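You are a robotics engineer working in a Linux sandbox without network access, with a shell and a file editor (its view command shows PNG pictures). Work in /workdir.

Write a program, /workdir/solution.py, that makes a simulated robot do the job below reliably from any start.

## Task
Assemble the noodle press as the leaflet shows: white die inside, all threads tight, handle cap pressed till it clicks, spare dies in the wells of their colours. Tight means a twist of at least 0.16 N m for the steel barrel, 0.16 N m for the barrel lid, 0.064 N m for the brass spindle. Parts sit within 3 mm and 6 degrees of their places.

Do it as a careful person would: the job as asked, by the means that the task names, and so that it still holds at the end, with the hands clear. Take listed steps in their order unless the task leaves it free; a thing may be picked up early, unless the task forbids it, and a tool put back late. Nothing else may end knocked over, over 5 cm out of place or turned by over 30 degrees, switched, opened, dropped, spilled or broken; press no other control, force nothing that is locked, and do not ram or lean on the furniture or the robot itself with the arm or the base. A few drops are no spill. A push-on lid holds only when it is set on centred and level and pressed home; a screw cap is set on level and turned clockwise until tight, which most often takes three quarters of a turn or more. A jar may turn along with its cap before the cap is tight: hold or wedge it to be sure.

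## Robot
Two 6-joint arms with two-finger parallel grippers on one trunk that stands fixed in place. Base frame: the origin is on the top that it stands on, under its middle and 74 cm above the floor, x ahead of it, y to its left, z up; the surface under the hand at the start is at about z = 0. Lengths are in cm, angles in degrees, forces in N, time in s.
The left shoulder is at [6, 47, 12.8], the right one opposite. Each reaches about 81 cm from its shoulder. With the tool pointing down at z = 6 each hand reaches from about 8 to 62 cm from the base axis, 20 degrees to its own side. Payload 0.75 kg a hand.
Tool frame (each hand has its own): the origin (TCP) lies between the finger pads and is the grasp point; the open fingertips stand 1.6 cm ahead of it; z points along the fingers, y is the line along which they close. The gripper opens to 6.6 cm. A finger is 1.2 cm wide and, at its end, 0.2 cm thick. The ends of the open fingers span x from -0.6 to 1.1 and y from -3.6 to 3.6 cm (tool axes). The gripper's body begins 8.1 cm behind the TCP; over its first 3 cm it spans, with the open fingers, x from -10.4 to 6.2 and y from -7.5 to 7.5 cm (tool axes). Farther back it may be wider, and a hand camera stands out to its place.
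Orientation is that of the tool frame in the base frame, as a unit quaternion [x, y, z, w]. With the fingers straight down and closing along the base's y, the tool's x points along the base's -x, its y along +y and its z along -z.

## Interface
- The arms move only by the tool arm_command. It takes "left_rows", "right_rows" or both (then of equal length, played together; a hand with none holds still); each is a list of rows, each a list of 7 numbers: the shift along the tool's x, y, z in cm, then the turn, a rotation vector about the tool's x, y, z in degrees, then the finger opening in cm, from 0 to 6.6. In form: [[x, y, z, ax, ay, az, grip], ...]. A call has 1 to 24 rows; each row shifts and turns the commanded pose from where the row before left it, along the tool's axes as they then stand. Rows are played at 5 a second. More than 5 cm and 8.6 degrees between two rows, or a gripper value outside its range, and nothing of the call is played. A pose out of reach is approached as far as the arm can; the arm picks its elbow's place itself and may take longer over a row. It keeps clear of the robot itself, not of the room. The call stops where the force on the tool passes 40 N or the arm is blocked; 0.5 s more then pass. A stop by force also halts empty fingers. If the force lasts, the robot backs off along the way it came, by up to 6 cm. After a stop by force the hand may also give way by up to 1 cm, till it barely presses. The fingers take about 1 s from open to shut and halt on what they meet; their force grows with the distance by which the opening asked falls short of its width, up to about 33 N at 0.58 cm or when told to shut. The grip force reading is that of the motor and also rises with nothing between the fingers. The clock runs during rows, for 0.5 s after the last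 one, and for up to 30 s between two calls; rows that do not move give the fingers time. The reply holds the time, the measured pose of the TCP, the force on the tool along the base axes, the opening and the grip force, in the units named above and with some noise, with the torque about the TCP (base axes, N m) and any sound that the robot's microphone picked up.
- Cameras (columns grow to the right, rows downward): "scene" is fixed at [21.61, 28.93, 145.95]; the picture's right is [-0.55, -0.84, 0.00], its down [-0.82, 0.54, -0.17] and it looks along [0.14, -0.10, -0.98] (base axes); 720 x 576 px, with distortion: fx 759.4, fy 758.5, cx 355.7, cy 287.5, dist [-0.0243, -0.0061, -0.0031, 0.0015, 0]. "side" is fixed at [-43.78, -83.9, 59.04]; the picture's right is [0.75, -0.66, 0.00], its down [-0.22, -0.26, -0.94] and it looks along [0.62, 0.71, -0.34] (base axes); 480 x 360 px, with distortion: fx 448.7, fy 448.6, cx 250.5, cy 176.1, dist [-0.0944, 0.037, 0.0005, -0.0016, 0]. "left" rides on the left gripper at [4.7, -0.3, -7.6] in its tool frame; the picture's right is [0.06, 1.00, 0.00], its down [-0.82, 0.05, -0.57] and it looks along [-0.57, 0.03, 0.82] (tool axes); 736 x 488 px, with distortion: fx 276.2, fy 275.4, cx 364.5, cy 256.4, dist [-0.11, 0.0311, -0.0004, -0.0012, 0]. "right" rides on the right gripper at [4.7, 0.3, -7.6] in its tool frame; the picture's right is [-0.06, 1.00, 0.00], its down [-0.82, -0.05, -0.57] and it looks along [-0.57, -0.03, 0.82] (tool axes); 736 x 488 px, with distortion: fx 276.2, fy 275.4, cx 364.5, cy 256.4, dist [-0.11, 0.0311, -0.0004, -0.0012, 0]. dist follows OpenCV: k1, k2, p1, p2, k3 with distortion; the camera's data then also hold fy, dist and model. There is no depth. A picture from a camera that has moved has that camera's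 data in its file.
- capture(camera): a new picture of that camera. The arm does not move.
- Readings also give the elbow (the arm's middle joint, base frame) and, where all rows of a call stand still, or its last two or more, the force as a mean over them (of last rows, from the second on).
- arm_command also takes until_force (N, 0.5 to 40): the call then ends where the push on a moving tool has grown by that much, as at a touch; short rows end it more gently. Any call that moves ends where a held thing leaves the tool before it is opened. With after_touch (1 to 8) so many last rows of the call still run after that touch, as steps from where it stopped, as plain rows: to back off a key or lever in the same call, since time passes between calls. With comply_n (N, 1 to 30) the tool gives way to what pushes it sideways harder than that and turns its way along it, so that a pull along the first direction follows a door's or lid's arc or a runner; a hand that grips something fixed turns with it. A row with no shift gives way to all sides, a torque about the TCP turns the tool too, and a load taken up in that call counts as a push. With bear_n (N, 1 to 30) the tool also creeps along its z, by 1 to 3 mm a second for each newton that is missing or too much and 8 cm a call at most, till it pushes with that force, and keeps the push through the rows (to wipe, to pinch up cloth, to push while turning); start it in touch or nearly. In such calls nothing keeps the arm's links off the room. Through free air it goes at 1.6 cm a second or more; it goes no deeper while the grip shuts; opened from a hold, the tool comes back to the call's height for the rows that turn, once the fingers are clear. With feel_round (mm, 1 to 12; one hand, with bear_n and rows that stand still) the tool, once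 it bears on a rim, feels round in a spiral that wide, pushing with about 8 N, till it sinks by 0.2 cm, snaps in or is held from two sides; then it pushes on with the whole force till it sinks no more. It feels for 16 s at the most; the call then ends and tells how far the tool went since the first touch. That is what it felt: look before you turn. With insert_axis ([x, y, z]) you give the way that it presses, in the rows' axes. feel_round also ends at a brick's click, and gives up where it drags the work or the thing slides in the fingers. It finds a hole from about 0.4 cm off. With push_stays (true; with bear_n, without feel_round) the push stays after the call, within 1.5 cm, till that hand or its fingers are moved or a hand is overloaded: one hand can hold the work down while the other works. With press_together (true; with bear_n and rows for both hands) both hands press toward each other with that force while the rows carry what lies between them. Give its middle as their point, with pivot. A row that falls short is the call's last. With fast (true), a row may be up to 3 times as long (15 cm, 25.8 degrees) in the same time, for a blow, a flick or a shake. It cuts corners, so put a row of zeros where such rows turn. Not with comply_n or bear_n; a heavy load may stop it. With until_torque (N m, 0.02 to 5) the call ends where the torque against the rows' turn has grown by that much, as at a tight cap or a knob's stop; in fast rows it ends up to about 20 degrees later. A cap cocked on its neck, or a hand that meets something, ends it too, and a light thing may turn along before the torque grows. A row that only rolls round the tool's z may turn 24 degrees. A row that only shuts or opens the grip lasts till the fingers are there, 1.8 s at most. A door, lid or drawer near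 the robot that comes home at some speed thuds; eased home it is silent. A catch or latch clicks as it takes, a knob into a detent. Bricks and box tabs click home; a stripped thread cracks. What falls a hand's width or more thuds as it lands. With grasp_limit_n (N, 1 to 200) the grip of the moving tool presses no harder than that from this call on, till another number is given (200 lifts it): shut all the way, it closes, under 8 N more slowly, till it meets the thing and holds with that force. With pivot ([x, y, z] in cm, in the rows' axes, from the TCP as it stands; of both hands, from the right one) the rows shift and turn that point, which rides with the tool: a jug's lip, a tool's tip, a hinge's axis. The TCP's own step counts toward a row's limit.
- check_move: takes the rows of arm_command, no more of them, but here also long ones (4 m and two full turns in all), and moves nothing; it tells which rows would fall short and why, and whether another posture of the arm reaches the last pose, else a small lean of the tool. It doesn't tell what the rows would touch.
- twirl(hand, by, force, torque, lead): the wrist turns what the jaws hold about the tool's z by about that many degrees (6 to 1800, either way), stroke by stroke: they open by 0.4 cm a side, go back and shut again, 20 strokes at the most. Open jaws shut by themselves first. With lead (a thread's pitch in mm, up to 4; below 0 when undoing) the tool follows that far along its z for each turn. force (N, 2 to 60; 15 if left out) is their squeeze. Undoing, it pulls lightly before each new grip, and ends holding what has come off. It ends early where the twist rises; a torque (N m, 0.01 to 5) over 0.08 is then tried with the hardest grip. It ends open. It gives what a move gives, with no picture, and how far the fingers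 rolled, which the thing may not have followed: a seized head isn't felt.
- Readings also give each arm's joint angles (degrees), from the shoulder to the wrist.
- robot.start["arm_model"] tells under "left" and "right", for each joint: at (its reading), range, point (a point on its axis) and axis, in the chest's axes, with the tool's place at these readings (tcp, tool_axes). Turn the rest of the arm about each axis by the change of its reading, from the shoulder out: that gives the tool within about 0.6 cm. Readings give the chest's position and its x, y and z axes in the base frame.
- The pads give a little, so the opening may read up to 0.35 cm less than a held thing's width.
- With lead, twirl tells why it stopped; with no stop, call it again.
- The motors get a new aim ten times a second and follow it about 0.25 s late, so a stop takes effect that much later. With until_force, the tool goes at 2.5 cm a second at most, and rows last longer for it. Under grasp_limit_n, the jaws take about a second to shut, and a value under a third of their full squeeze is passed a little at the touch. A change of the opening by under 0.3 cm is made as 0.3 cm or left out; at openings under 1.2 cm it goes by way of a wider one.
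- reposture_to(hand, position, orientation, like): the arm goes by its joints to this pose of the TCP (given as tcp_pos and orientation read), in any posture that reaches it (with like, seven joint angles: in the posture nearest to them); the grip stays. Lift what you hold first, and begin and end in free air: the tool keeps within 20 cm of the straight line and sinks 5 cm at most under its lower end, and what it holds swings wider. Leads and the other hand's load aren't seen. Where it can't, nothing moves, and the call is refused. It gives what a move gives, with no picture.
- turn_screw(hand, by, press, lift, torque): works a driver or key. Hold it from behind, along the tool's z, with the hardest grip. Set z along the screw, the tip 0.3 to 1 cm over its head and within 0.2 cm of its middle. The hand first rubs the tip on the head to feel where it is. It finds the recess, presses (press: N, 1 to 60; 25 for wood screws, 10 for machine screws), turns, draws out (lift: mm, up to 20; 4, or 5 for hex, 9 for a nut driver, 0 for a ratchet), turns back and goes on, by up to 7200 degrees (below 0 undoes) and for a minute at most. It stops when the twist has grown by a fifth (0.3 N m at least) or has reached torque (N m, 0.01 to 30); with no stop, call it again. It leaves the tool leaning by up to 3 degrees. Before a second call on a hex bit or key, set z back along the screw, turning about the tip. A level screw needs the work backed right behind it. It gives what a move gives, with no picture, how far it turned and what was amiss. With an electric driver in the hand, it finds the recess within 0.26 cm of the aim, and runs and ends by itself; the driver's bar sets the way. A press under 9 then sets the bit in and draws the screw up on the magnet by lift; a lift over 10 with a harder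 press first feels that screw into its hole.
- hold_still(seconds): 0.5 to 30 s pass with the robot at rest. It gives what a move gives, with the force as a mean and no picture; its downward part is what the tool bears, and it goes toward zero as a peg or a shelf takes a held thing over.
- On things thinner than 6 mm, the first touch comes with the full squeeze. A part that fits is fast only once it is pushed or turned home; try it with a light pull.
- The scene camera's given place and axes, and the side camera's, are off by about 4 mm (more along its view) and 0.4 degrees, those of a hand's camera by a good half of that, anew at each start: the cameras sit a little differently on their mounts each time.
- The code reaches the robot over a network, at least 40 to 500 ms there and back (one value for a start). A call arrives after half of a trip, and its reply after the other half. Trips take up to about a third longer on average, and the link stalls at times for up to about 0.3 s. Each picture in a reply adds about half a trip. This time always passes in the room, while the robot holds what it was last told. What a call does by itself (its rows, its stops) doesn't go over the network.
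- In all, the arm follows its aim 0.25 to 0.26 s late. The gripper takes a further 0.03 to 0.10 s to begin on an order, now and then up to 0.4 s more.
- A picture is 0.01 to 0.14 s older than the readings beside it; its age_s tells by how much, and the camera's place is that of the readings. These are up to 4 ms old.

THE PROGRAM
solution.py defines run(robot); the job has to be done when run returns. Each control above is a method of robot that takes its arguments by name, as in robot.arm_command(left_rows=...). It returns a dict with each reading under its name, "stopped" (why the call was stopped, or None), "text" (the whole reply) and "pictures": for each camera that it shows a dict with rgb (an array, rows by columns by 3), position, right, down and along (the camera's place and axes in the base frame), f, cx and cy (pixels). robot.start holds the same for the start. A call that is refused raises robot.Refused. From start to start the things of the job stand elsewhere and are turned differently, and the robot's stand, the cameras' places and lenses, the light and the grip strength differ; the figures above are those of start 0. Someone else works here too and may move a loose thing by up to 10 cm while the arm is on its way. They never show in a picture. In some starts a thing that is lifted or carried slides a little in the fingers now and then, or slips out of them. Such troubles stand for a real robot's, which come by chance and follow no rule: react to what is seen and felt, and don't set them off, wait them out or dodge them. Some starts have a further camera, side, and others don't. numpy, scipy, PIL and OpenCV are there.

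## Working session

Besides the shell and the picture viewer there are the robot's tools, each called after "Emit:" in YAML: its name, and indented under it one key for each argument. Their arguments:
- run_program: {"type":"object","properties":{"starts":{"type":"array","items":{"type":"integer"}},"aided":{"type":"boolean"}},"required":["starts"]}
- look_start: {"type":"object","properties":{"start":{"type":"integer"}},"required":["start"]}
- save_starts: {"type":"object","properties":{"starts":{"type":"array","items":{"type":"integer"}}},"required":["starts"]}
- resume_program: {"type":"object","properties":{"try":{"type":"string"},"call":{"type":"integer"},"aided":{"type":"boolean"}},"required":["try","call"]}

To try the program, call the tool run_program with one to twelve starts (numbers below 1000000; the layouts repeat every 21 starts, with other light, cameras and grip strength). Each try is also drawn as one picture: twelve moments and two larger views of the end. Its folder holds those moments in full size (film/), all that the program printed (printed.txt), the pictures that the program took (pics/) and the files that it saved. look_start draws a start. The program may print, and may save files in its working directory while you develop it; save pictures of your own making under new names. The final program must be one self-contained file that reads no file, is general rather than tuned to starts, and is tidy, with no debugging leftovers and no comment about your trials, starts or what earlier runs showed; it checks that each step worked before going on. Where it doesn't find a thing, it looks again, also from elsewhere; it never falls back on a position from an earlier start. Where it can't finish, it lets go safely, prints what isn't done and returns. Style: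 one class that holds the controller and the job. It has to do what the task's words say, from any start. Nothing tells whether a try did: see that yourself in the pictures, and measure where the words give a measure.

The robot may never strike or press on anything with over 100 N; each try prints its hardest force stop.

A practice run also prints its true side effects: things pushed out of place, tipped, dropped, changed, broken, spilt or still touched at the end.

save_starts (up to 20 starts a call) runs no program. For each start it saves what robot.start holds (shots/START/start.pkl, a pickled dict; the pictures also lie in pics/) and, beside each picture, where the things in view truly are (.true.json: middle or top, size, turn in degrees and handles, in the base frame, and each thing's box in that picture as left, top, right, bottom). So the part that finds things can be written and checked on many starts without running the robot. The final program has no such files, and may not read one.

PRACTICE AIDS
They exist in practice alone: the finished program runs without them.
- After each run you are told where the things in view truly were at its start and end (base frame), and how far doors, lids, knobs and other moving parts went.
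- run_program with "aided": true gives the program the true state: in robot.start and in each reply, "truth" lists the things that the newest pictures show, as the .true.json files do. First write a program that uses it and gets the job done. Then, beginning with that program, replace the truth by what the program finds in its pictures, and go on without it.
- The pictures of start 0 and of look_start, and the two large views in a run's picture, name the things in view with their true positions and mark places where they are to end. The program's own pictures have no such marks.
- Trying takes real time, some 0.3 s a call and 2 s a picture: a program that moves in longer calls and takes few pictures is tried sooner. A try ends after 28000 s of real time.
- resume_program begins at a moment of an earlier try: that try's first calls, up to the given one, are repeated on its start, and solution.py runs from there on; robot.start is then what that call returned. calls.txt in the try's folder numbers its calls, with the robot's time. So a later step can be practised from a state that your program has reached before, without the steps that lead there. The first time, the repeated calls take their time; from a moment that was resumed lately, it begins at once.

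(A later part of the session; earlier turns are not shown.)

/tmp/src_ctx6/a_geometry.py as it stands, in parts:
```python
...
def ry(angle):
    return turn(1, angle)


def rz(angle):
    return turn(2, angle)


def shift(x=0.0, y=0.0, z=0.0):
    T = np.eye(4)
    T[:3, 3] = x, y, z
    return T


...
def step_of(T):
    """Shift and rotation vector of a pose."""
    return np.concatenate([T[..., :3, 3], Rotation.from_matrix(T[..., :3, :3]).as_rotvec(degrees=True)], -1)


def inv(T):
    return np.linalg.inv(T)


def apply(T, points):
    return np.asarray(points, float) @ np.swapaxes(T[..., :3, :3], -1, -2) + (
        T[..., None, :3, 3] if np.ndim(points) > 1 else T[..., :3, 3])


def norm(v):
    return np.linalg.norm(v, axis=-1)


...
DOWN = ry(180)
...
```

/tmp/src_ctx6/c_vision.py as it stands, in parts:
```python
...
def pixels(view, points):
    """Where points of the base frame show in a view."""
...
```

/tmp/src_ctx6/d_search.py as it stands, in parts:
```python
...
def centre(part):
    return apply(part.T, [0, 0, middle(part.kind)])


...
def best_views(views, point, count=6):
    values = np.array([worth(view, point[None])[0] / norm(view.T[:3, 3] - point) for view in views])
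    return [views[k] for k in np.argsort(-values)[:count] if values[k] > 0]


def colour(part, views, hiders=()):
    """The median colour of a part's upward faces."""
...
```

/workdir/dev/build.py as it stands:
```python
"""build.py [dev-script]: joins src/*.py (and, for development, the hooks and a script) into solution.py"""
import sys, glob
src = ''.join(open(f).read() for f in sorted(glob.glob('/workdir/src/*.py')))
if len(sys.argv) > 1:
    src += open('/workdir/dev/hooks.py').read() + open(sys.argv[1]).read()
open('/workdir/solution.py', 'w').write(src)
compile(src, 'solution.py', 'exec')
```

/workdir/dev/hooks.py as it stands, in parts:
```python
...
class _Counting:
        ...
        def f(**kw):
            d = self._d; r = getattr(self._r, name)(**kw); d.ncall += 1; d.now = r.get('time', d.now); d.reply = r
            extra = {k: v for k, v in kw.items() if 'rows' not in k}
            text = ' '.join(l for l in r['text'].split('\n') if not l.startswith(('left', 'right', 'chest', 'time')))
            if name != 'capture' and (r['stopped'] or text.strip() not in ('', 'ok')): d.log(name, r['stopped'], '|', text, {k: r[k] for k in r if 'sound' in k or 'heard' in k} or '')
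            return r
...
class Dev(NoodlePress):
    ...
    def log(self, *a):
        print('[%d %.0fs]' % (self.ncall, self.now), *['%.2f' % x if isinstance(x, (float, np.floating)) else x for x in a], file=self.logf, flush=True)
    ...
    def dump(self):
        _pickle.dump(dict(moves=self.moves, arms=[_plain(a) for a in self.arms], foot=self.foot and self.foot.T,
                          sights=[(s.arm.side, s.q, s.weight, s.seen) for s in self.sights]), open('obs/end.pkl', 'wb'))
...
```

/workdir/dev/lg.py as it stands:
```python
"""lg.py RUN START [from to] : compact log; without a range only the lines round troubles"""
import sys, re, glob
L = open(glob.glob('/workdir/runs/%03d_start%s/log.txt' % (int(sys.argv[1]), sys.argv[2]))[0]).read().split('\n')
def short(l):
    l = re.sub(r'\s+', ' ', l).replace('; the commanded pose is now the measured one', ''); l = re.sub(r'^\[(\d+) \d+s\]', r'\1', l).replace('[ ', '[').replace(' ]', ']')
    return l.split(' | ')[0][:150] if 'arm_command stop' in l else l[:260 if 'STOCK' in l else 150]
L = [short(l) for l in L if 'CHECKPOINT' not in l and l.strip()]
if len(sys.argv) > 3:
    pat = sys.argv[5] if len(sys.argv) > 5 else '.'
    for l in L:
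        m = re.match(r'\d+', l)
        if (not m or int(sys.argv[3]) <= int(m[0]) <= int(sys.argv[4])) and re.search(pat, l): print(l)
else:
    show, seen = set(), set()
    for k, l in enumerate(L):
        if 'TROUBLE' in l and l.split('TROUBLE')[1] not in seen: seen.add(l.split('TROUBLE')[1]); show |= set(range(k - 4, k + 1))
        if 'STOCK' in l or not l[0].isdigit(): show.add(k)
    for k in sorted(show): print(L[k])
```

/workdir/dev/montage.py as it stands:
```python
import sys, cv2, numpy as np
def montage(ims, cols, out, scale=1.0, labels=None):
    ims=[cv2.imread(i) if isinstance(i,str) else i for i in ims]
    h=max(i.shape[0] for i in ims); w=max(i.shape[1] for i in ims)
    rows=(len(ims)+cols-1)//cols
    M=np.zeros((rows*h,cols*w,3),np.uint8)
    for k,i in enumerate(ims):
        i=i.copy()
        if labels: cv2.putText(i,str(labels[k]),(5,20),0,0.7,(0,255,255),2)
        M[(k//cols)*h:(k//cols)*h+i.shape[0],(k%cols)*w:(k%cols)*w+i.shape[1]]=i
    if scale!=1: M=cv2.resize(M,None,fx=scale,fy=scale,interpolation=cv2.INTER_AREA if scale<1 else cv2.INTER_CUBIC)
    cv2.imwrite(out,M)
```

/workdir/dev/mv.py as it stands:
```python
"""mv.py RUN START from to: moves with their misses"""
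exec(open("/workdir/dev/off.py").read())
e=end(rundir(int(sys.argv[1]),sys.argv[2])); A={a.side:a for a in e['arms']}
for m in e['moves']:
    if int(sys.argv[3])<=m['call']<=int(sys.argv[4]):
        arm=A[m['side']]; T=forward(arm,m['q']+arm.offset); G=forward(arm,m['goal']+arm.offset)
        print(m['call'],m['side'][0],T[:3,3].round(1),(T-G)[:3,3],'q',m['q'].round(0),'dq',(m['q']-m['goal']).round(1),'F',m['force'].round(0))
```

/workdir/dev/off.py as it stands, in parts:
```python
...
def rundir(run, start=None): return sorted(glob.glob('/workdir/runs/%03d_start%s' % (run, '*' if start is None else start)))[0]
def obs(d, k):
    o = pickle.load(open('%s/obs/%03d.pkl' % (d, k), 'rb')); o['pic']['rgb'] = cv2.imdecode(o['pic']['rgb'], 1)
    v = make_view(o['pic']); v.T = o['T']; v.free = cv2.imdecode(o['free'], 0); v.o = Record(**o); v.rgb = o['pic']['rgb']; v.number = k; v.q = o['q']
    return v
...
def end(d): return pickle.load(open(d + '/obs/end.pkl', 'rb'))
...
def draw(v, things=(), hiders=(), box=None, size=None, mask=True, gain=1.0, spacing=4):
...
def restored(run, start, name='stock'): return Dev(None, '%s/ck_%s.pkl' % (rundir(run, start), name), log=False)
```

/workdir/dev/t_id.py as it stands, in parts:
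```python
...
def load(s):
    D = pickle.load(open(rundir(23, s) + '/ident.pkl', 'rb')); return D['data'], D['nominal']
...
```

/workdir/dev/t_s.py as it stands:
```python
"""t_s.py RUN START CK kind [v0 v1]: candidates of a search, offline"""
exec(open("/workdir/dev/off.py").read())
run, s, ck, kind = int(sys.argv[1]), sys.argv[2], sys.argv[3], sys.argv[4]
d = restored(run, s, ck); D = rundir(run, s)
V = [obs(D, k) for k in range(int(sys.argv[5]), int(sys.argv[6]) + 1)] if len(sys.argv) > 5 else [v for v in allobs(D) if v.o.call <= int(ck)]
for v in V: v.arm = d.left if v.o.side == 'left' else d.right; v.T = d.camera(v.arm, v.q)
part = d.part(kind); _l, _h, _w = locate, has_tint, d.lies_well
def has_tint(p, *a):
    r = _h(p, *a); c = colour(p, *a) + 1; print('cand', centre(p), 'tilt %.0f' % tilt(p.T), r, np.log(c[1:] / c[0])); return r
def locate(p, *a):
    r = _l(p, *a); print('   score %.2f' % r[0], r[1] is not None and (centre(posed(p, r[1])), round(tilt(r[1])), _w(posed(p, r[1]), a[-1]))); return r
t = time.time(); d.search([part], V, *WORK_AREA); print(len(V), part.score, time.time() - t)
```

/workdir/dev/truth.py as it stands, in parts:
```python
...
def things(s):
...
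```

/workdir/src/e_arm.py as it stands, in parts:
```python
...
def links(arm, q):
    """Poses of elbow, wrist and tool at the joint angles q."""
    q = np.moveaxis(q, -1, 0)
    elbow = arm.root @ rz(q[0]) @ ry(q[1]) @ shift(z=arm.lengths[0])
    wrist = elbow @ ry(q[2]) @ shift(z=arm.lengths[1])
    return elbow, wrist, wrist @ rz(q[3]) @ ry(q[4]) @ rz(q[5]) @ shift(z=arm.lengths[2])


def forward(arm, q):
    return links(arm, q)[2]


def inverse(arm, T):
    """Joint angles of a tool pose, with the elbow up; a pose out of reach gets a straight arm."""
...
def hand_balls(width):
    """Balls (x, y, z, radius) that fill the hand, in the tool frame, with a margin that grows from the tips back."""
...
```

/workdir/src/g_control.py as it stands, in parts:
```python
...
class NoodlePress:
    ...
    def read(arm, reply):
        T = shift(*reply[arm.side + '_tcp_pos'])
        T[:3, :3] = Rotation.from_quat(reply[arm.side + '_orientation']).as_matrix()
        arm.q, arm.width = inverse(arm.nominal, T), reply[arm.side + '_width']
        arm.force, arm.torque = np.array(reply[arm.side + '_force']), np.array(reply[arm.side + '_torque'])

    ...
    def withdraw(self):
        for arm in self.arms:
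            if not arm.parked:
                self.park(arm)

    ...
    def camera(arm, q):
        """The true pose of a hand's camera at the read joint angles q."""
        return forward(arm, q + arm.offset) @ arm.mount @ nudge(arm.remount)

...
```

```bash
cd /workdir && python3 dev/lg.py 26 5 0 9999 'TROUBLE|MOUNT|sits|askew|seated| in ' | awk '/MOUNT red/{f=1} f' | cut -c1-100 | head -24; echo; for s in 7 14; do python3 dev/lg.py 26 $s 0 9999 'TROUBLE|MOUNT|sits|askew|seated| in ' | awk '/MOUNT red/{f=1} f' | cut -c1-100 | grep -B4 "TROUBLE" | head -12; done
```

```text
1011 MOUNT red die
1035 in 0.08
1036 seated [-0.09 -0.01 0.21 0.2 1.42 0.25]
1040 sits red die 0.84 120 0 [0.03 -0.1 -0.02 -0.92 0.19 0.]
1040 MOUNT green die
1067 in 0.06
1068 seated [-0.17 0.12 0.14 -0.7 -0.73 -0.1]
1072 sits green die 0.87 119 0 [0.11 -0.11 0.18 0.15 0.31 0.]
1072 MOUNT yellow die
1095 in -0.01
1096 seated [0.02 0.09 0.04 -0.46 -2.85 -0.17]
1100 sits yellow die 0.83 106 0 [0.04 -0.1 0.07 1.23 3.71 -0.09]
1106 sits yellow die 0.75 285 0 [-0. -0.11 -0.07 2.41 -2.46 0.04]
1106 askew yellow die 0.76 [0.01 -0.08 -0.07 2.41 -2.57 0.21]
1106 TROUBLE the yellow die does not sit in its place
1108 sits yellow die 0 0 0 [0. 0. 0. 0. 0. 0.]
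1117 sits yellow die 0.76 299 0 [0.01 -0.11 -0.1 0.09 -2.61 0.01]
1117 MOUNT yellow die
1118 sits yellow die 0.82 96 0 [0. 0.01 0. -1.01 -0.31 -0.]

1061 seated [0.21 -0.06 0.12 -0.47 -3.93 0.3]
1065 sits red die 0.83 101 0 [0.2 0.13 0.19 2.31 -4.39 -0.02]
1071 sits red die 0.82 287 0 [0.24 0.14 0.14 6.92 -7.72 -0.02]
1071 askew red die 0.82 [0.32 0.27 0.15 7.06 -8.1 0.36]
1071 TROUBLE the red die does not sit in its place
--
1173 seated [-0.08 -0.15 -0.05 0.02 -2.27 0.04]
1177 sits yellow die 0.86 99 0 [0.25 0.18 0.24 4.03 -3.44 -0.01]
1183 sits yellow die 0.81 315 0 [0.28 0.16 0.18 5.61 -4.41 0.03]
1183 askew yellow die 0.82 [0.3 0.26 0.18 6.69 -6.64 0.]
1183 TROUBLE the yellow die does not sit in its place
752 seated [0.26 -0.02 0.05 0.15 -7.41 -0.23]
756 sits red die 0.79 89 0 [0. -0.01 0.15 3.88 -5.03 -0.01]
763 sits red die 0.79 263 0 [0.15 0.14 0.04 6.64 -5.85 0.]
763 askew red die 0.80 [0.22 0.23 0.05 6.95 -6.33 -0.24]
763 TROUBLE the red die does not sit in its place
```

```bash
cd /workdir && python3 - <<'E'
exec(open("/workdir/dev/off.py").read())
for D in sorted(glob.glob('/workdir/runs/02[256]_start*')):
    try: e=end(D)
    except Exception: continue
    M=[m for m in e['moves'] if m['goal'][2]>131.5]
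    if not M or D.endswith('026_start16'): continue
    seen=set(); out=[]
    for m in M:
        key=tuple((m['goal']/12).round())
        if key in seen: continue
        seen.add(key); out.append('%s%s %.1f'%(m['side'][0],str(m['q'].round(0).astype(int)).replace('  ',' '),m['q'][2]-m['goal'][2]))
    print(D[-11:],'; '.join(out[:4]))
E
```

```text
/022_start0 l[ 20 -26 133 -19 60 56] -0.0; l[-80 -18 133 14 67 -58] 0.1; l[-78 -14 137 15 60 -59] -0.1; l[-75 -11 139 16 55 -58] -0.2
/022_start1 l[ -8 -6 133  0 67 -6] -0.0; l[ -8 -3 136  0 62 -6] 0.0; l[ -7 -9 134  0 69 -5] 0.7; l[ 10 -34 133 -34  71 -104] 0.9
/022_start2 l[-16 -6 133 -7 62 -29] 0.3; l[-17 -8 133 -6 65 -30] 0.3; l[-76 -12 135 16 62 -52] -0.2
/022_start3 l[-11 -18 134 -1 61 -2] 0.3; l[-10 -14 138 -1 53  0] 0.2; l[ -9 -11 140 -1 48  0] -0.0; l[-10 -16 137 -1 56  0] 0.3
025_start10 l[-80 -7 135 21 56 -64] 0.0; l[-78 -4 138 21 50 -63] 0.1; l[-77 -9 135 20 58 -59] 0.2; l[ 26 -15 132 -14 69 15] 0.5
/025_start2 l[-44 -7 134 13 62 37] -0.1; l[-42 -4 136 14 57 37] -0.1; l[-75 -12 135 15 62 -51] 0.2
/025_start3 r[ 75 -35 134 12 48 129] 0.4; l[-12 -15 132  1 63 -7] 0.4; l[-11 -15 139  0 53 -4] 0.1; l[-11 -17 138  0 55 -5] 0.3
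/025_start4 l[-79 -13 135 18 70 -33] -0.2; l[-77 -11 140 20 62 -34] 0.1
/025_start5 l[-89 -8 135 27 71 -45] 0.2; l[-86 -6 139 30 64 -47] 0.3; l[-87 -6 139 30 64 -47] 0.1; l[-84 -3 141 33 59 -47] 0.1
/025_start6 l[ -9 -6 132  2 53 -4] -0.1; l[-96 -11 131 25 62 -33] -1.0; l[-93 -8 134 27 54 -34] -0.7; l[-90 -6 137 28 48 -34] -0.1
/025_start7 l[-17 -6 133 -18 52 -94] 0.2; l[-17 -2 134 -20 47 -93] 0.3; l[-87 -10 132 21 77 -40] 0.3; l[-81 -6 139 23 65 -39] 0.4
/025_start8 l[-10 -10 135  2 55 37] 0.0; l[-10 -7 137  3 49 36] 0.2; l[-57 -8 134  2 52 118] 0.3; l[ -8 -15 135  1 68 -3] 0.6
026_start11 l[ 18 -35 133 -15  49 -126] 0.2; l[-23 -7 134 -7 65 -37] 0.0; l[-23 -5 137 -8 59 -36] 0.2; l[-23 -9 134 -7 67 -37] 0.2
026_start12 l[-65 -7 134  3 57 -58] 0.1; l[-64 -4 136  3 51 -59] 0.1; l[-80 -18 136 15 76 -46] 0.1; l[-75 -16 140 15 69 -42] -0.1
026_start13 l[ 4 -6 134 -9 66 -19] 0.1; l[ 4 -6 134 -9 65 -19] 0.1; l[ 3 -9 134 -9 69 -20] 0.2; l[-90 -15 132 -3 71  1] 0.2
026_start14 l[ -8 -10 132 -2 67 -15] 0.1; l[ -9 -9 135 -2 63 -15] 0.2
/026_start5 l[-90 -9 135 28 71 -45] -0.0; l[-87 -6 139 31 64 -47] 0.3; l[-84 -3 141 33 59 -47] 0.1; l[-84 -9 138 31 66 -42] 0.1
/026_start7 l[-87 -10 132 21 77 -41] 0.1; l[-80 -6 138 22 65 -38] 0.0
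/026_start8 l[-11 -10 135  3 55 30] 0.1; l[-11 -7 137  3 49 30] 0.2; l[-56 -8 133  2 53 116] 0.1; l[ -7 -15 136  0 68 -4] 0.7
/026_start9 l[-64 -12 132 10 70 -43] 0.2; l[-60 -7 135  9 64 -40] 0.2; l[-59 -5 138 10 59 -40] 0.2; l[-59 -10 135  9 67 -38] 0.1
```

```bash
cd /workdir && python3 - <<'E'
exec(open("/workdir/dev/off.py").read())
e=end(rundir(26,16)); A={a.side:a for a in e['arms']}; seen=set()
s=pickle.load(open('/workdir/shots/16/start.pkl','rb')); print(s['arm_model']['left']['range'][3], A['left'].offset)
for m in e['moves']:
    if m['q'][2]>131.5:
        key=tuple((m['q']/4).round())
        if key in seen: continue
        seen.add(key); print(m['call'],m['q'].round(1),(m['q']-m['goal']).round(1)[2], m['stop'] and 'STOP')
E
grep -v "stops so far" runs/026_start16/log.txt | grep -E "arm_command" | cut -c1-220 | head -5; python3 dev/mv.py 26 16 394 397
```

```text
[2.0, 178.0] [ 0.34  0.18 -0.16 -0.69 -2.7  -1.87]
210 [-23.2  -6.  132.5   6.8  72.4  25.5] -0.9 None
217 [-23.1  -3.9 133.3   7.   69.9  25. ] -2.9 None
238 [-13.7  -3.  134.4   0.9  68.5  -9.8] -1.3 None
253 [-25.2 -15.8 132.4   8.6  77.8  97.1] -1.0 None
256 [-24.9 -15.3 132.7   7.9  78.3  97.7] -4.6 None
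261 [-26.2 -14.4 132.6   7.2  79.9  97.1] -4.7 None
262 [-29.2 -13.7 132.5   7.3  81.4  95.9] -7.6 None
484 [ -2.2 -11.4 134.   -2.7  72.7 -32.9] -2.0 None
485 [ -2.  -11.2 134.1  -2.8  72.6 -32.4] -1.9 None
491 [ -2.2 -11.1 133.8  -2.9  74.3 -31.9] -4.9 None
394 l [ 1.1 26.8 12.7] [-16.82 -14.68  -4.44] q [ -98.   12.  106.   -6.  102. -132.] dq [ -72.1   45.2  -19.1   -6.9   11.4 -168.4] F [ 0.  3. -1.]
396 l [ 9.8 20.9  7. ] [ -4.67 -32.17  -9.19] q [ -71.   35.   94.  -14.  105. -175.] dq [ -70.8   71.   -37.1  -32.5    6.6 -146.7] F [ 0. -3.  2.]
397 l [11.5 19.3  8.9] [0.29 0.28 0.07] q [ -70.   36.   88.  -13.  110. -175.] dq [ 0.3 -0.6  0.5  0.7 -0.3  0.6] F [-0. -0. -1.]
```

```bash
cd /workdir && python3 - <<'E'
exec(open("/workdir/dev/off.py").read())
def seg(p,a,b):
    t=np.clip(((p-a)@(b-a))/((b-a)@(b-a)),0,1); return norm(p-a-t*(b-a))
R=[]
for D in sorted(glob.glob('/workdir/runs/02[256]_start*')):
    try: e=end(D)
    except Exception: continue
    A={a.side:a for a in e['arms']}
    for m in e['moves']:
        if m['q'][2]<122: continue
        arm=A[m['side']]; el,wr,T=links(arm.nominal,m['q']); sh=arm.shoulder; lim=D.endswith('026_start16') and m['call'] in (217,218,255,256,257,261,262,263,484,485,491)
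        if D.endswith('026_start16') and not lim: continue
        F=[apply(T,p) for p in ([0,0,0],[4.7,0,-7.6],[0,0,-9.5],[0,0,-14],[0,0,-20])]
        R.append([lim]+[seg(p,sh,el[:3,3]) for p in F]+[seg(p,sh*[1,1,0],sh) for p in F]+[min(seg(apply(T,[0,y,-9.5]),sh*[1,1,0],sh) for y in (-5,5)),min(seg(apply(T,[0,y,-9.5]),sh,el[:3,3]) for y in (-5,5))])
R=np.array(R); L=R[:,0]>0
print(R[L,1:].round(1)[[0,2,5,7,9]]); print('free min',R[~L,1:].min(0).round(1)); print('5%',np.percentile(R[~L,1:],5,axis=0).round(1))
E
```

```text
[[16.4 13.7 17.8 19.5 21.8 14.7 13.7 17.8 20.  24.  15.8 15.7]
 [14.3 18.1 17.  19.2 22.1 13.9 18.1 17.  19.8 24.4 13.5 12.9]
 [13.4 17.5 16.6 18.9 22.1 12.9 17.5 16.6 19.6 24.4 13.2 12.5]
 [12.6 17.  16.2 18.7 22.  12.1 17.  16.2 19.4 24.3 13.  12.2]
 [15.  12.9 16.9 18.9 21.6 14.  12.9 16.9 19.4 23.7 14.9 14.8]]
free min [14.1 10.1 14.7 16.2 18.1 13.5 10.1 14.7 16.3 19.3 13.8 13.8]
5% [16.  11.7 16.7 17.9 19.7 15.  11.7 16.7 18.2 21.2 15.4 15.3]
```

```bash
cd /workdir && python3 - <<'E'
exec(open("/workdir/dev/off.py").read())
for D in sorted(glob.glob('/workdir/runs/026_start*')):
    e=end(D); M=[m for m in e['moves'] if not m['stop'] and m['kw'].get('free',True)]
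    X=np.array([m['q']-m['goal'] for m in M]); b=[(m['call'],int(m['q'][2]),int(np.abs(x).argmax()),round(float(np.abs(x).max()),1)) for m,x in zip(M,X) if np.abs(x).max()>1.8]
    print(D[-7:],len(M),X.std(0).round(2),len(b),b[:6])
E
cat > dev/x12.py <<'E'
def run(robot):
    d = Dev(robot); arm = d.left; d.withdraw(); out = []
    def ok(T):
        s = step_of(inv(arm.aim) @ T); r = robot.check_move(left_rows=[[*map(float, s.round(2)), 5.6]]); return r['text']
    base = ok(arm.aim @ shift(z=1)); d.log(base); why = set()
    for waist, z, lean, roll in product((0, -80), (2.5, 7, 12), (-30, -15, 0, 15), (0, 90, 160)):
        lo, hi = 6, 22
        for _ in range(6):
            r = (lo + hi) / 2; T = shift(*arm.shoulder[:2], z) @ rz(waist) @ shift(r) @ ry(-lean) @ rz(roll) @ DOWN; t = ok(T)
            if t == base: hi = r
            else: lo = r; last = t
        T = shift(*arm.shoulder[:2], z) @ rz(waist) @ shift(hi) @ ry(-lean) @ rz(roll) @ DOWN
        out.append((waist, z, lean, roll, hi, inverse(arm.nominal, T), last))
    _pickle.dump(out, open('limits.pkl', 'wb'))
E
python3 dev/build.py dev/x12.py
```

```text
start11 534 [0.21 0.33 0.48 0.47 0.34 0.33] 5 [(63, 11, 2, 2.1), (874, 19, 2, 1.8), (1028, 12, 2, 2.9), (1171, 19, 2, 1.9), (1241, 16, 2, 2.2)]
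start12 289 [0.19 0.28 0.37 0.3  0.3  0.33] 1 [(315, 135, 5, 2.3)]
start13 284 [0.19 0.28 0.37 0.35 0.27 0.33] 0 []
start14 317 [0.18 0.31 0.48 0.35 0.33 0.3 ] 3 [(312, 22, 2, 1.9), (334, 17, 2, 2.2), (757, 22, 2, 2.3)]
start15 308 [0.19 0.26 0.4  0.38 0.27 0.3 ] 0 []
start16 232 [14.6   7.03  7.49  3.02 12.75 26.41] 89 [(220, 117, 2, 3.4), (222, 121, 2, 3.3), (224, 116, 2, 3.1), (227, 126, 2, 2.8), (229, 125, 4, 2.8), (231, 130, 4, 3.0)]
_start5 413 [0.19 0.33 0.55 0.31 0.35 0.29] 3 [(121, 19, 2, 2.1), (480, 19, 2, 2.7), (712, 28, 2, 2.0)]
_start7 420 [0.19 0.35 0.61 0.31 0.37 0.3 ] 10 [(11, 14, 2, 2.5), (323, 19, 2, 2.1), (329, 17, 2, 2.4), (375, 18, 2, 2.1), (610, 56, 3, 1.9), (768, 21, 2, 1.8)]
_start8 291 [0.17 0.29 0.46 0.35 0.32 0.27] 1 [(92, 16, 2, 2.4)]
_start9 270 [0.15 0.28 0.49 0.3  0.33 0.32] 3 [(51, 10, 2, 3.4), (65, 11, 2, 3.2), (595, 24, 2, 2.0)]
```

Emit:
run_program:
  starts: [16]

```text
start 16: the program ran to its end; ended at 92 s after 435 calls; force stops 0; side effects: none; picture: runs/027_start16/film.png
truly, at the start (base frame, cm): noodle bowl middle [43.5, 28.3, 3.3], turned -90.0 degrees; steel pillar middle [30.0, 48.2, 3.5], turned 161.0 degrees; steel pillar middle [34.8, 25.1, 4.7], turned 177.0 degrees; press bridge middle [43.5, 44.8, 2.1], turned 114.0 degrees; white noodle die middle [19.0, 43.7, 2.0], turned -104.0 degrees; red noodle die middle [24.4, 9.2, 2.0], turned -156.0 degrees; green noodle die middle [52.1, -7.5, 1.8], turned 96.0 degrees; yellow noodle die middle [20.0, -10.1, 2.0], turned -126.0 degrees; orange piston middle [22.5, 29.2, 3.1], turned 75.0 degrees; cross handle middle [44.1, -22.9, 1.8], turned 152.0 degrees; steel barrel middle [16.1, 22.3, 3.8], turned -2.0 degrees; barrel lid middle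 [27.3, -25.7, 2.4], turned -42.0 degrees; brass spindle middle [30.4, -16.0, 2.5], turned 116.0 degrees; handle cap middle [41.1, -3.8, 2.0], turned -64.0 degrees; press foot middle [39.1, 8.8, 2.6], turned -90.0 degrees; pastry board middle [34.5, 8.8, 1.7], turned -90.0 degrees
truly, at the end (base frame, cm): noodle bowl middle [43.5, 28.3, 3.3], turned -90.0 degrees; steel pillar middle [30.0, 48.2, 3.5], turned 161.0 degrees; steel pillar middle [34.8, 25.1, 4.7], turned 177.0 degrees; press bridge middle [43.5, 44.8, 2.1], turned 114.0 degrees; white noodle die middle [19.0, 43.7, 2.0], turned -104.0 degrees; red noodle die middle [24.4, 9.2, 2.0], turned -156.0 degrees; green noodle die middle [52.1, -7.5, 1.8], turned 96.0 degrees; yellow noodle die middle [20.0, -10.1, 2.0], turned -126.0 degrees; orange piston middle [22.5, 29.2, 3.1], turned 75.0 degrees; cross handle middle [44.1, -22.9, 1.8], turned 152.0 degrees; steel barrel middle [16.1, 22.3, 3.8], turned -2.0 degrees; barrel lid middle [27.3, -25.7, 2.4], turned -42.0 degrees; brass spindle middle [30.4, -16.0, 2.5], turned 116.0 degrees; handle cap middle [41.1, -3.8, 2.0], turned -64.0 degrees; yellow t-shirt middle [31.6, -41.1, 1.2], its own corners (two of the hem, then the upper outer ends) [[19.1, -34.1, 0.2], [20.4, -33.7, 1.2], [29.2, -42.2, 1.6], [29.7, -43.8, 0.5]], the middle of its top edge [21.9, -48.3, 0.9], 25% lying open; noodle press leaflet middle [61.9, 38.8, 13.3], turned -90.0 degrees
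```

```bash
cd /workdir && head -c 300 runs/027_start16/log.txt; echo; python3 - <<'E'
import pickle,re,collections
L=pickle.load(open('/workdir/runs/027_start16/limits.pkl','rb'))
print(collections.Counter(re.sub(r'[\d.]+','#',l[-1])[:200] for l in L).most_common(4))
for w in (0,-80):
  for z in (2.5,7,12):
    print(w,z,' | '.join('%d: '%lean+' '.join('%.1f(%.0f,%.0f)'%(l[4],l[5][2],l[5][4]) for l in L if l[:3]==(w,z,lean)) for lean in (-30,-15,0,15)))
E
```

```text
[2 8s] every row is in reach

[("left hand would fall short: row # (row #: the arm would meet the robot's body; short by # cm and # degrees; another posture of the arm reaches the last pose)", 20), ("left hand would fall short: row # (row #: the arm would meet the robot's body; short by # cm and # degrees; no clear posture reaches the last pose from here; it does with the tool turned by [#, #, #] ", 11), ("left hand would fall short: row # (row #: the arm would meet the robot's body; short by # cm and # degrees; no clear posture reaches the last pose from here; it does with the tool turned by [-#, #, #]", 10), ("left hand would fall short: row # (row #: the arm would meet the robot's body; short by # cm and # degrees; no clear posture reaches the last pose from here; it does with the tool turned by [-#, #, -#", 8)]
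0 2.5 -30: 12.0(135,69) 14.5(130,70) 12.8(134,69) | -15: 12.2(142,60) 15.5(136,59) 13.8(140,59) | 0: 13.8(148,49) 17.0(142,47) 15.2(145,48) | 15: 18.0(150,33) 20.2(146,31) 19.0(148,32)
0 7 -30: 12.5(131,80) 14.5(127,81) 13.0(130,80) | -15: 12.2(137,73) 14.8(133,71) 13.0(136,72) | 0: 12.2(144,65) 15.5(139,61) 13.2(143,64) | 15: 12.8(150,58) 16.5(146,50) 15.2(148,52)
0 12 -30: 6.8(134,96) 6.8(134,96) 6.8(134,96) | -15: 6.8(137,92) 9.2(134,88) 7.2(137,91) | 0: 6.5(141,89) 9.8(138,82) 7.2(140,87) | 15: 6.2(144,88) 9.8(143,78) 6.8(144,86)
-80 2.5 -30: 12.2(135,69) 15.5(128,70) 15.2(129,70) | -15: 12.0(143,60) 16.0(135,59) 15.5(136,59) | 0: 13.2(149,50) 17.0(142,47) 16.2(144,47) | 15: 17.8(150,33) 19.8(147,31) 19.2(148,32)
-80 7 -30: 12.2(131,81) 14.2(127,81) 13.2(129,80) | -15: 12.0(138,73) 14.8(133,71) 13.5(135,72) | 0: 12.0(144,66) 15.2(140,61) 13.8(142,63) | 15: 12.5(151,59) 16.8(146,50) 15.5(147,52)
-80 12 -30: 7.0(134,96) 7.5(133,95) 7.5(133,95) | -15: 7.0(137,92) 9.2(134,88) 7.8(136,91) | 0: 7.0(141,88) 9.8(138,82) 8.0(140,86) | 15: 6.5(144,87) 10.0(143,77) 8.0(144,83)
```

```bash
cd /workdir; python3 - <<'E'
exec(open("/workdir/dev/off.py").read())
L=pickle.load(open('/workdir/runs/027_start16/limits.pkl','rb')); e=end(rundir(26,16)); arm=e['arms'][0]
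def own(q,w,R=11,H=8.5):
    hand=hand_balls(w); read=apply(forward(arm.nominal,q),hand[:,:3])-[*arm.shoulder[:2],0]
    return (np.maximum(norm(read[...,:2])-R,read[...,2]-H)-hand[:,3]).min(-1)
for z in (2.5,7): print(z,np.array([own(l[5],5.6) for l in L if l[1]==z]).round(1))
print([round(float(own(m['q'],5.6)),1) for m in e['moves'] if m['call'] in (217,218,238,255,256,257,261,262,263,484,485,491)])
X=[]
for D in sorted(glob.glob('/workdir/runs/026_start*')):
    if D.endswith('16'): continue
    e=end(D); A={a.side:a for a in e['arms']}
    for m in e['moves']:
        if not m['stop'] and m['kw'].get('free',True):
            s=step_of(inv(forward(A[m['side']].nominal,m['goal']))@forward(A[m['side']].nominal,m['q'])); X.append((norm(s[:3]),norm(s[3:])))
print(np.percentile(X,[50,90,99,99.8,100],axis=0).T)
E
python3 dev/lg.py 26 8 0 9999 'STOCK|TROUBLE|handle|relay|direct' | cut -c1-260 | tail -22 | head -12; python3 dev/lg.py 26 11 0 9999 'STOCK|TROUBLE|yellow|red die' | cut -c1-260 | head -24
```

```text
2.5 [-0.2 -0.2  0.2  0.2 -0.7  0.3 -0.2 -1.3  0.2 -1.5  0.2 -0.9  0.1  0.7  2.6 -0.  -0.5  1.9 -0.3 -1.3  1.1 -1.8 -0.3 -0.9]
7 [ 0.3 -0.1  0.4  0.3 -0.3  0.2 -0.2 -0.3 -0.2 -0.4 -0.5  0.3  0.1 -0.3  0.6  0.1 -0.3  0.5 -0.2 -0.6  0.  -0.5 -0.3  0.3]
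[0.3, 0.2, 1.6, 0.1, 0.2, 0.2, 0.3, 0.5, 0.3, -0.2, -0.2, -0.4]
[[0.19 0.44 0.95 1.14 1.37]
 [0.36 0.74 1.18 1.53 1.74]]
683 direct handle inf
683 TROUBLE there is no way to grasp the handle
697 find handle 5 0.77 (array([45.22, -30.28, 0.57]), np.float64(0.2772791595088649))
697 MOUNT handle
704 direct handle inf
704 TROUBLE there is no way to grasp the handle
717 find handle 5 0.77 (array([45.21, -30.26, 0.58]), np.float64(1.6544364629481236))
717 MOUNT handle
725 direct handle inf
725 TROUBLE there is no way to grasp the handle
739 find handle 5 0.78 (array([45.22, -30.28, 0.57]), np.float64(0.5234515928090592))
739 MOUNT handle
109 STOCK bowl 0.73; pillar 0.60; pillar 0.57; bridge 0.72; white die 0.87; barrel 0.71; piston 0.69; lid 0.72; spindle 0.56; handle 0.70; cap 0.66; red die 0.80; green die 0.81; yellow die 0.42 MISSING; holder 0.78; holder 0.71; holder 0.62 | [0.73 -0.03 0.17
377 TROUBLE the fingers do not get round the lid
537 TROUBLE the fingers do not get round the spindle
761 MOUNT red die
761 direct red die 2.01
764 take red die right lean 32.07 0.80 112 [0.37 -0.08 -0.06 -0.26 -1.85 0.6]
768 grip red die -0.14 [-0.06 -0.05 0.02 0.04 -0.03 0.45]
788 take red die left lean 0.00 0.39 102 [0.22 0.01 0.04 -0.9 -0.26 0.03]
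788 TROUBLE the red die is not where it was
800 find red die 4 0.42 False
817 find red die 8 0.42 False
871 find red die 24 0.56 (array([24.87, -4.15, 3.26]), np.float64(38.598920503765186))
871 MOUNT red die
871 direct red die 0.63
875 take red die left lean 8.60 0.50 101 [-0.11 -0.3 0.13 -1.41 -0.01 -1.3]
879 grip red die -0.17 [0.04 0.15 -0.4 -0.36 -0.06 -0.17]
902 sits red die 0.82 86 0 [-0.02 -0.14 0.03 1.22 -0.97 0.01]
929 MOUNT yellow die
981 find yellow die 24 0.42 False
1033 find yellow die 24 0.42 False
1033 TROUBLE the yellow die is not to be found
1034 MOUNT yellow die
1049 find yellow die 7 0.42 False
1073 find yellow die 10 0.42 False
```

```bash
cd /workdir && python3 dev/t_s.py 26 11 109 'yellow die' 2>&1 | cut -c1-120 | head -24; python3 - <<'E'
exec(open("/workdir/dev/off.py").read())
D=rundir(26,11); V=[obs(D,k) for k in range(0,48)]; p=np.array([23.4,-4,2.0]); B=best_views(V,p)
tiles=[draw(v,box=(*pixels(v,p),70),size=300,mask=False) for v in B]
cv2.imwrite('/workdir/out/m.png',np.vstack([np.hstack(tiles[:3]),np.hstack(tiles[3:6])])); print([v.number for v in B])
E
```

```text
cand [23.6  -3.8   1.98] tilt 0 False [-0.18 -1.39]
cand [33.2   2.4   1.33] tilt 17 False [-0.21 -1.5 ]
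cand [33.2   9.    1.33] tilt 17 False [0.68 0.05]
cand [33.2  15.6   1.33] tilt 17 False [-1.27 -1.48]
cand [30.6  50.2   1.33] tilt 17 False [ 0.03 -0.03]
cand [24.   -9.4   0.78] tilt 0 True [-0.34 -0.82]
   score 0.28 (array([24.22, -8.57,  0.6 ]), 7, np.False_)
cand [36.8  46.4   2.88] tilt 30 False [-0.06 -0.21]
45 0.42 12.741233825683594
[7, 22, 24, 31, 14, 39]
```

View /workdir/out/m.png

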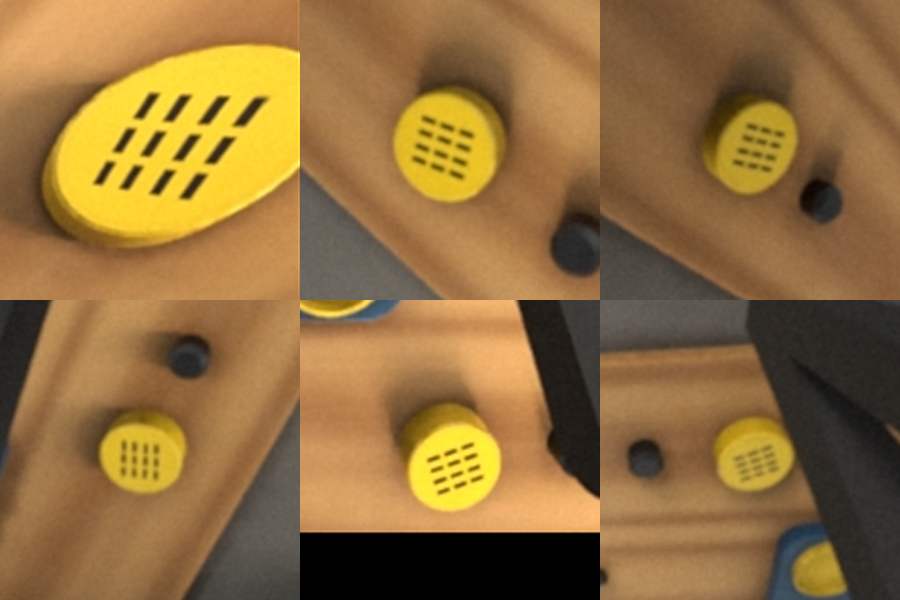

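```bash
cd /workdir && cat > dev/t_col.py <<'E'
exec(open("/workdir/dev/off.py").read())
C={}
for D in sorted(glob.glob('/workdir/runs/02[56]_start*')+glob.glob('/workdir/runs/022_start[01]')):
    run,s=int(D.split('/')[-1][:3]),D.split('start')[-1]
    if run==25 and s in '578': continue
    ck=min(int(f.split('_')[-1][:-4]) for f in glob.glob(D+'/ck_*.pkl')); d=restored(run,s,ck); V=[]
    for f in sorted(glob.glob(D+'/obs/[0-9][0-9][0-9].pkl')):
        v=obs(D,int(f[-7:-4]))
        if v.o.call>ck: break
        v.arm=d.left if v.o.side=='left' else d.right; v.T=d.camera(v.arm,v.q); V.append(v)
    for p in d.things[2:]:
        if p.T is None: continue
        for side in d.arms:
            B=best_views([v for v in V if v.arm is side],centre(p))
            if len(B)>=2:
                c=colour(p,B,[d.foot,d.board])+1; C.setdefault(p.name,[]).append([*np.log(c[1:]/c[0]),c[1]])
pickle.dump(C,open('/workdir/out/colours.pkl','wb'))
for k,v in C.items():
    v=np.array(v); h=np.degrees(np.arctan2(v[:,0],-v[:,1])); r=norm(v[:,:2])
    print('%-10s %2d g %.2f..%.2f b %.2f..%.2f G %3.0f..%3.0f hue %.0f..%.0f sat %.2f..%.2f'%(k,len(v),v[:,0].min(),v[:,0].max(),v[:,1].min(),v[:,1].max(),v[:,2].min(),v[:,2].max(),h.min(),h.max(),r.min(),r.max()))
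E
python3 dev/t_col.py
```

```text
bowl       17 g -0.01..0.14 b -0.08..0.17 G 113..176 hue -9..150 sat 0.03..0.22
pillar     37 g -0.06..0.17 b -0.13..0.20 G  95..165 hue -25..154 sat 0.02..0.26
bridge     17 g 0.00..0.14 b -0.06..0.18 G 108..171 hue 2..154 sat 0.03..0.22
white die  18 g -0.04..0.10 b -0.11..0.11 G 125..221 hue -46..145 sat 0.01..0.15
barrel     18 g -0.04..0.14 b -0.10..0.16 G  84..148 hue -90..160 sat 0.02..0.21
piston     17 g -0.62..-0.47 b -1.55..-1.12 G  74..131 hue -24..-20 sat 1.22..1.66
lid        23 g -0.02..0.09 b -0.07..0.12 G 138..236 hue -18..163 sat 0.01..0.14
spindle    21 g -0.33..-0.15 b -1.21..-0.68 G  85..132 hue -15..-11 sat 0.70..1.25
handle     18 g -0.05..0.08 b -0.08..0.12 G 100..218 hue -33..158 sat 0.02..0.15
cap        24 g -0.14..0.13 b -0.20..0.19 G  37.. 84 hue -165..163 sat 0.01..0.24
red die    25 g -1.15..-0.25 b -1.40..-0.25 G  50..165 hue -45..-39 sat 0.35..1.81
green die  25 g 0.44..0.73 b 0.00..0.26 G 101..207 hue 90..111 sat 0.46..0.77
yellow die 21 g -0.18..-0.05 b -1.34..-0.80 G 143..234 hue -9..-3 sat 0.80..1.34
holder     56 g -0.33..-0.17 b -0.79..-0.49 G  76..149 hue -24..-18 sat 0.52..0.86
```

```bash
cd /workdir && python3 dev/lg.py 26 7 1036 1062 'over|sink|load|seated|grip' | cut -c1-100 | tail -14; echo; python3 dev/lg.py 26 14 728 753 'over|sink|load|seated|grip' | cut -c1-100 | tail -14; echo;  python3 dev/lg.py 26 5 1045 1069 'over|sink|load|seated|grip' | cut -c1-100 | tail -14
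```

```text
1046 grip red die -0.20 [0.06 0.01 0.01 0.18 0.17 0.1]
1050 load 0.81 94 [-0.26 0.1 -0.01 -0.25 3.87 0.35] 7 4.00
1051 over [0.01 -0.02 0.6 -0.57 0.23 -0.] lean 18.70
1052 sink 0.30 [0.06 0.03 0.32 -0.34 0.11 -0.2] [0.1 -0.1 -0.2]
1053 sink 0.00 [0.13 -0.02 0.39 -0.12 -0.15 0.01] [-0.9 -0.3 -0.6]
1054 sink 0.00 [0.06 0.02 0.33 -0.11 -0.15 0.02] [1.4 4.3 1.5]
1055 sink -0.30 [0.04 0.1 0.22 -0.35 -0.3 0.15] [-1.9 -3.3 -0.8]
1056 sink -0.30 [0.04 0.06 0.41 -0.34 -0.31 0.04] [0. -0.6 -0.3]
1059 sink -0.16 [0.03 0.12 0.15 -0.22 -0.1 0.01] [-0.9 0.4 1.7]
1060 sink -0.46 [0.06 0.11 0.16 -0.2 -0.26 0.18] [-2.3 -1.1 7.7]
1061 load 0.82 96 [0.02 0. -0.02 0.27 -3.77 -0.17] 7 4.00
1061 seated [0.21 -0.06 0.12 -0.47 -3.93 0.3]

738 grip red die -0.20 [0.1 0.05 -0.21 -0.14 0.18 0.21]
742 load 0.74 100 [-0.12 0.12 -0.04 1.26 0.76 -2.01] 7 4.00
743 over [0.01 0.02 0.58 -0.24 0.28 0.04] lean 30.63
744 sink 0.28 [0.06 0.05 0.55 -0.18 -0.14 0.11] [-2. -5. -0.8]
745 sink -0.02 [0.15 0.06 0.32 -0. -0.37 0.1] [1.6 5.6 2.6]
746 sink -0.32 [0.07 0.06 0.14 -0. -0.37 0.12] [0.5 -1. 0.6]
747 sink -0.62 [0.08 0.06 0.13 0.01 -0.61 0.13] [1.9 4.2 5.3]
750 sink -0.17 [0.08 0.05 0.13 -0.11 -0.41 -0.07] [1.5 4.9 2.4]
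751 sink -0.47 [0.09 0.07 0.12 0.15 -0.56 0.17] [-0.6 1.2 0.3]
752 load 0.75 100 [0.13 -0.01 -0.01 -0.07 -6.71 0.06] 7 4.00
752 seated [0.26 -0.02 0.05 0.15 -7.41 -0.23]

1049 grip green die -0.15 [0.07 -0.04 0.06 0.08 0.11 -0.28]
1053 load 0.71 91 [0.03 -0.06 0.12 0.56 -3.12 0.16] 7 4.05
1057 over [0.02 -0. 1.03 0.09 0.13 -0.1] lean 18.24
1058 sink 0.73 [0.08 -0.09 1.01 -0.1 -0.03 0.06] [-0.2 -1. -0.9]
1059 sink 0.43 [0.06 0.01 0.49 0.01 -0.01 0.05] [-1.6 -2.6 -1.2]
1060 sink 0.13 [0.02 -0.06 0.12 -0.1 0.09 0.19] [-0.3 -0.7 0.3]
1061 sink -0.17 [0.05 -0.09 0.02 -0.19 -0.04 0.21] [0.1 3. 1.]
1062 sink -0.47 [0.05 -0.12 0.01 -0.36 0.19 0.1] [-0.2 0.2 1.4]
1065 sink 0.01 [0.04 -0.02 0.34 0.1 0.02 -0.1] [-0.3 0.2 -1.1]
1066 sink -0.29 [0. -0.14 0.07 -0.36 0.19 0.1] [0.7 5.9 5.8]
1067 sink -0.59 [0.01 -0.15 0.06 -0.49 0.28 0.12] [0.6 2.2 1.5]
1068 load 0.75 91 [0.05 0.02 -0.03 0.17 -1.22 0.23] 7 4.05
1068 seated [-0.17 0.12 0.14 -0.7 -0.73 -0.1]
```

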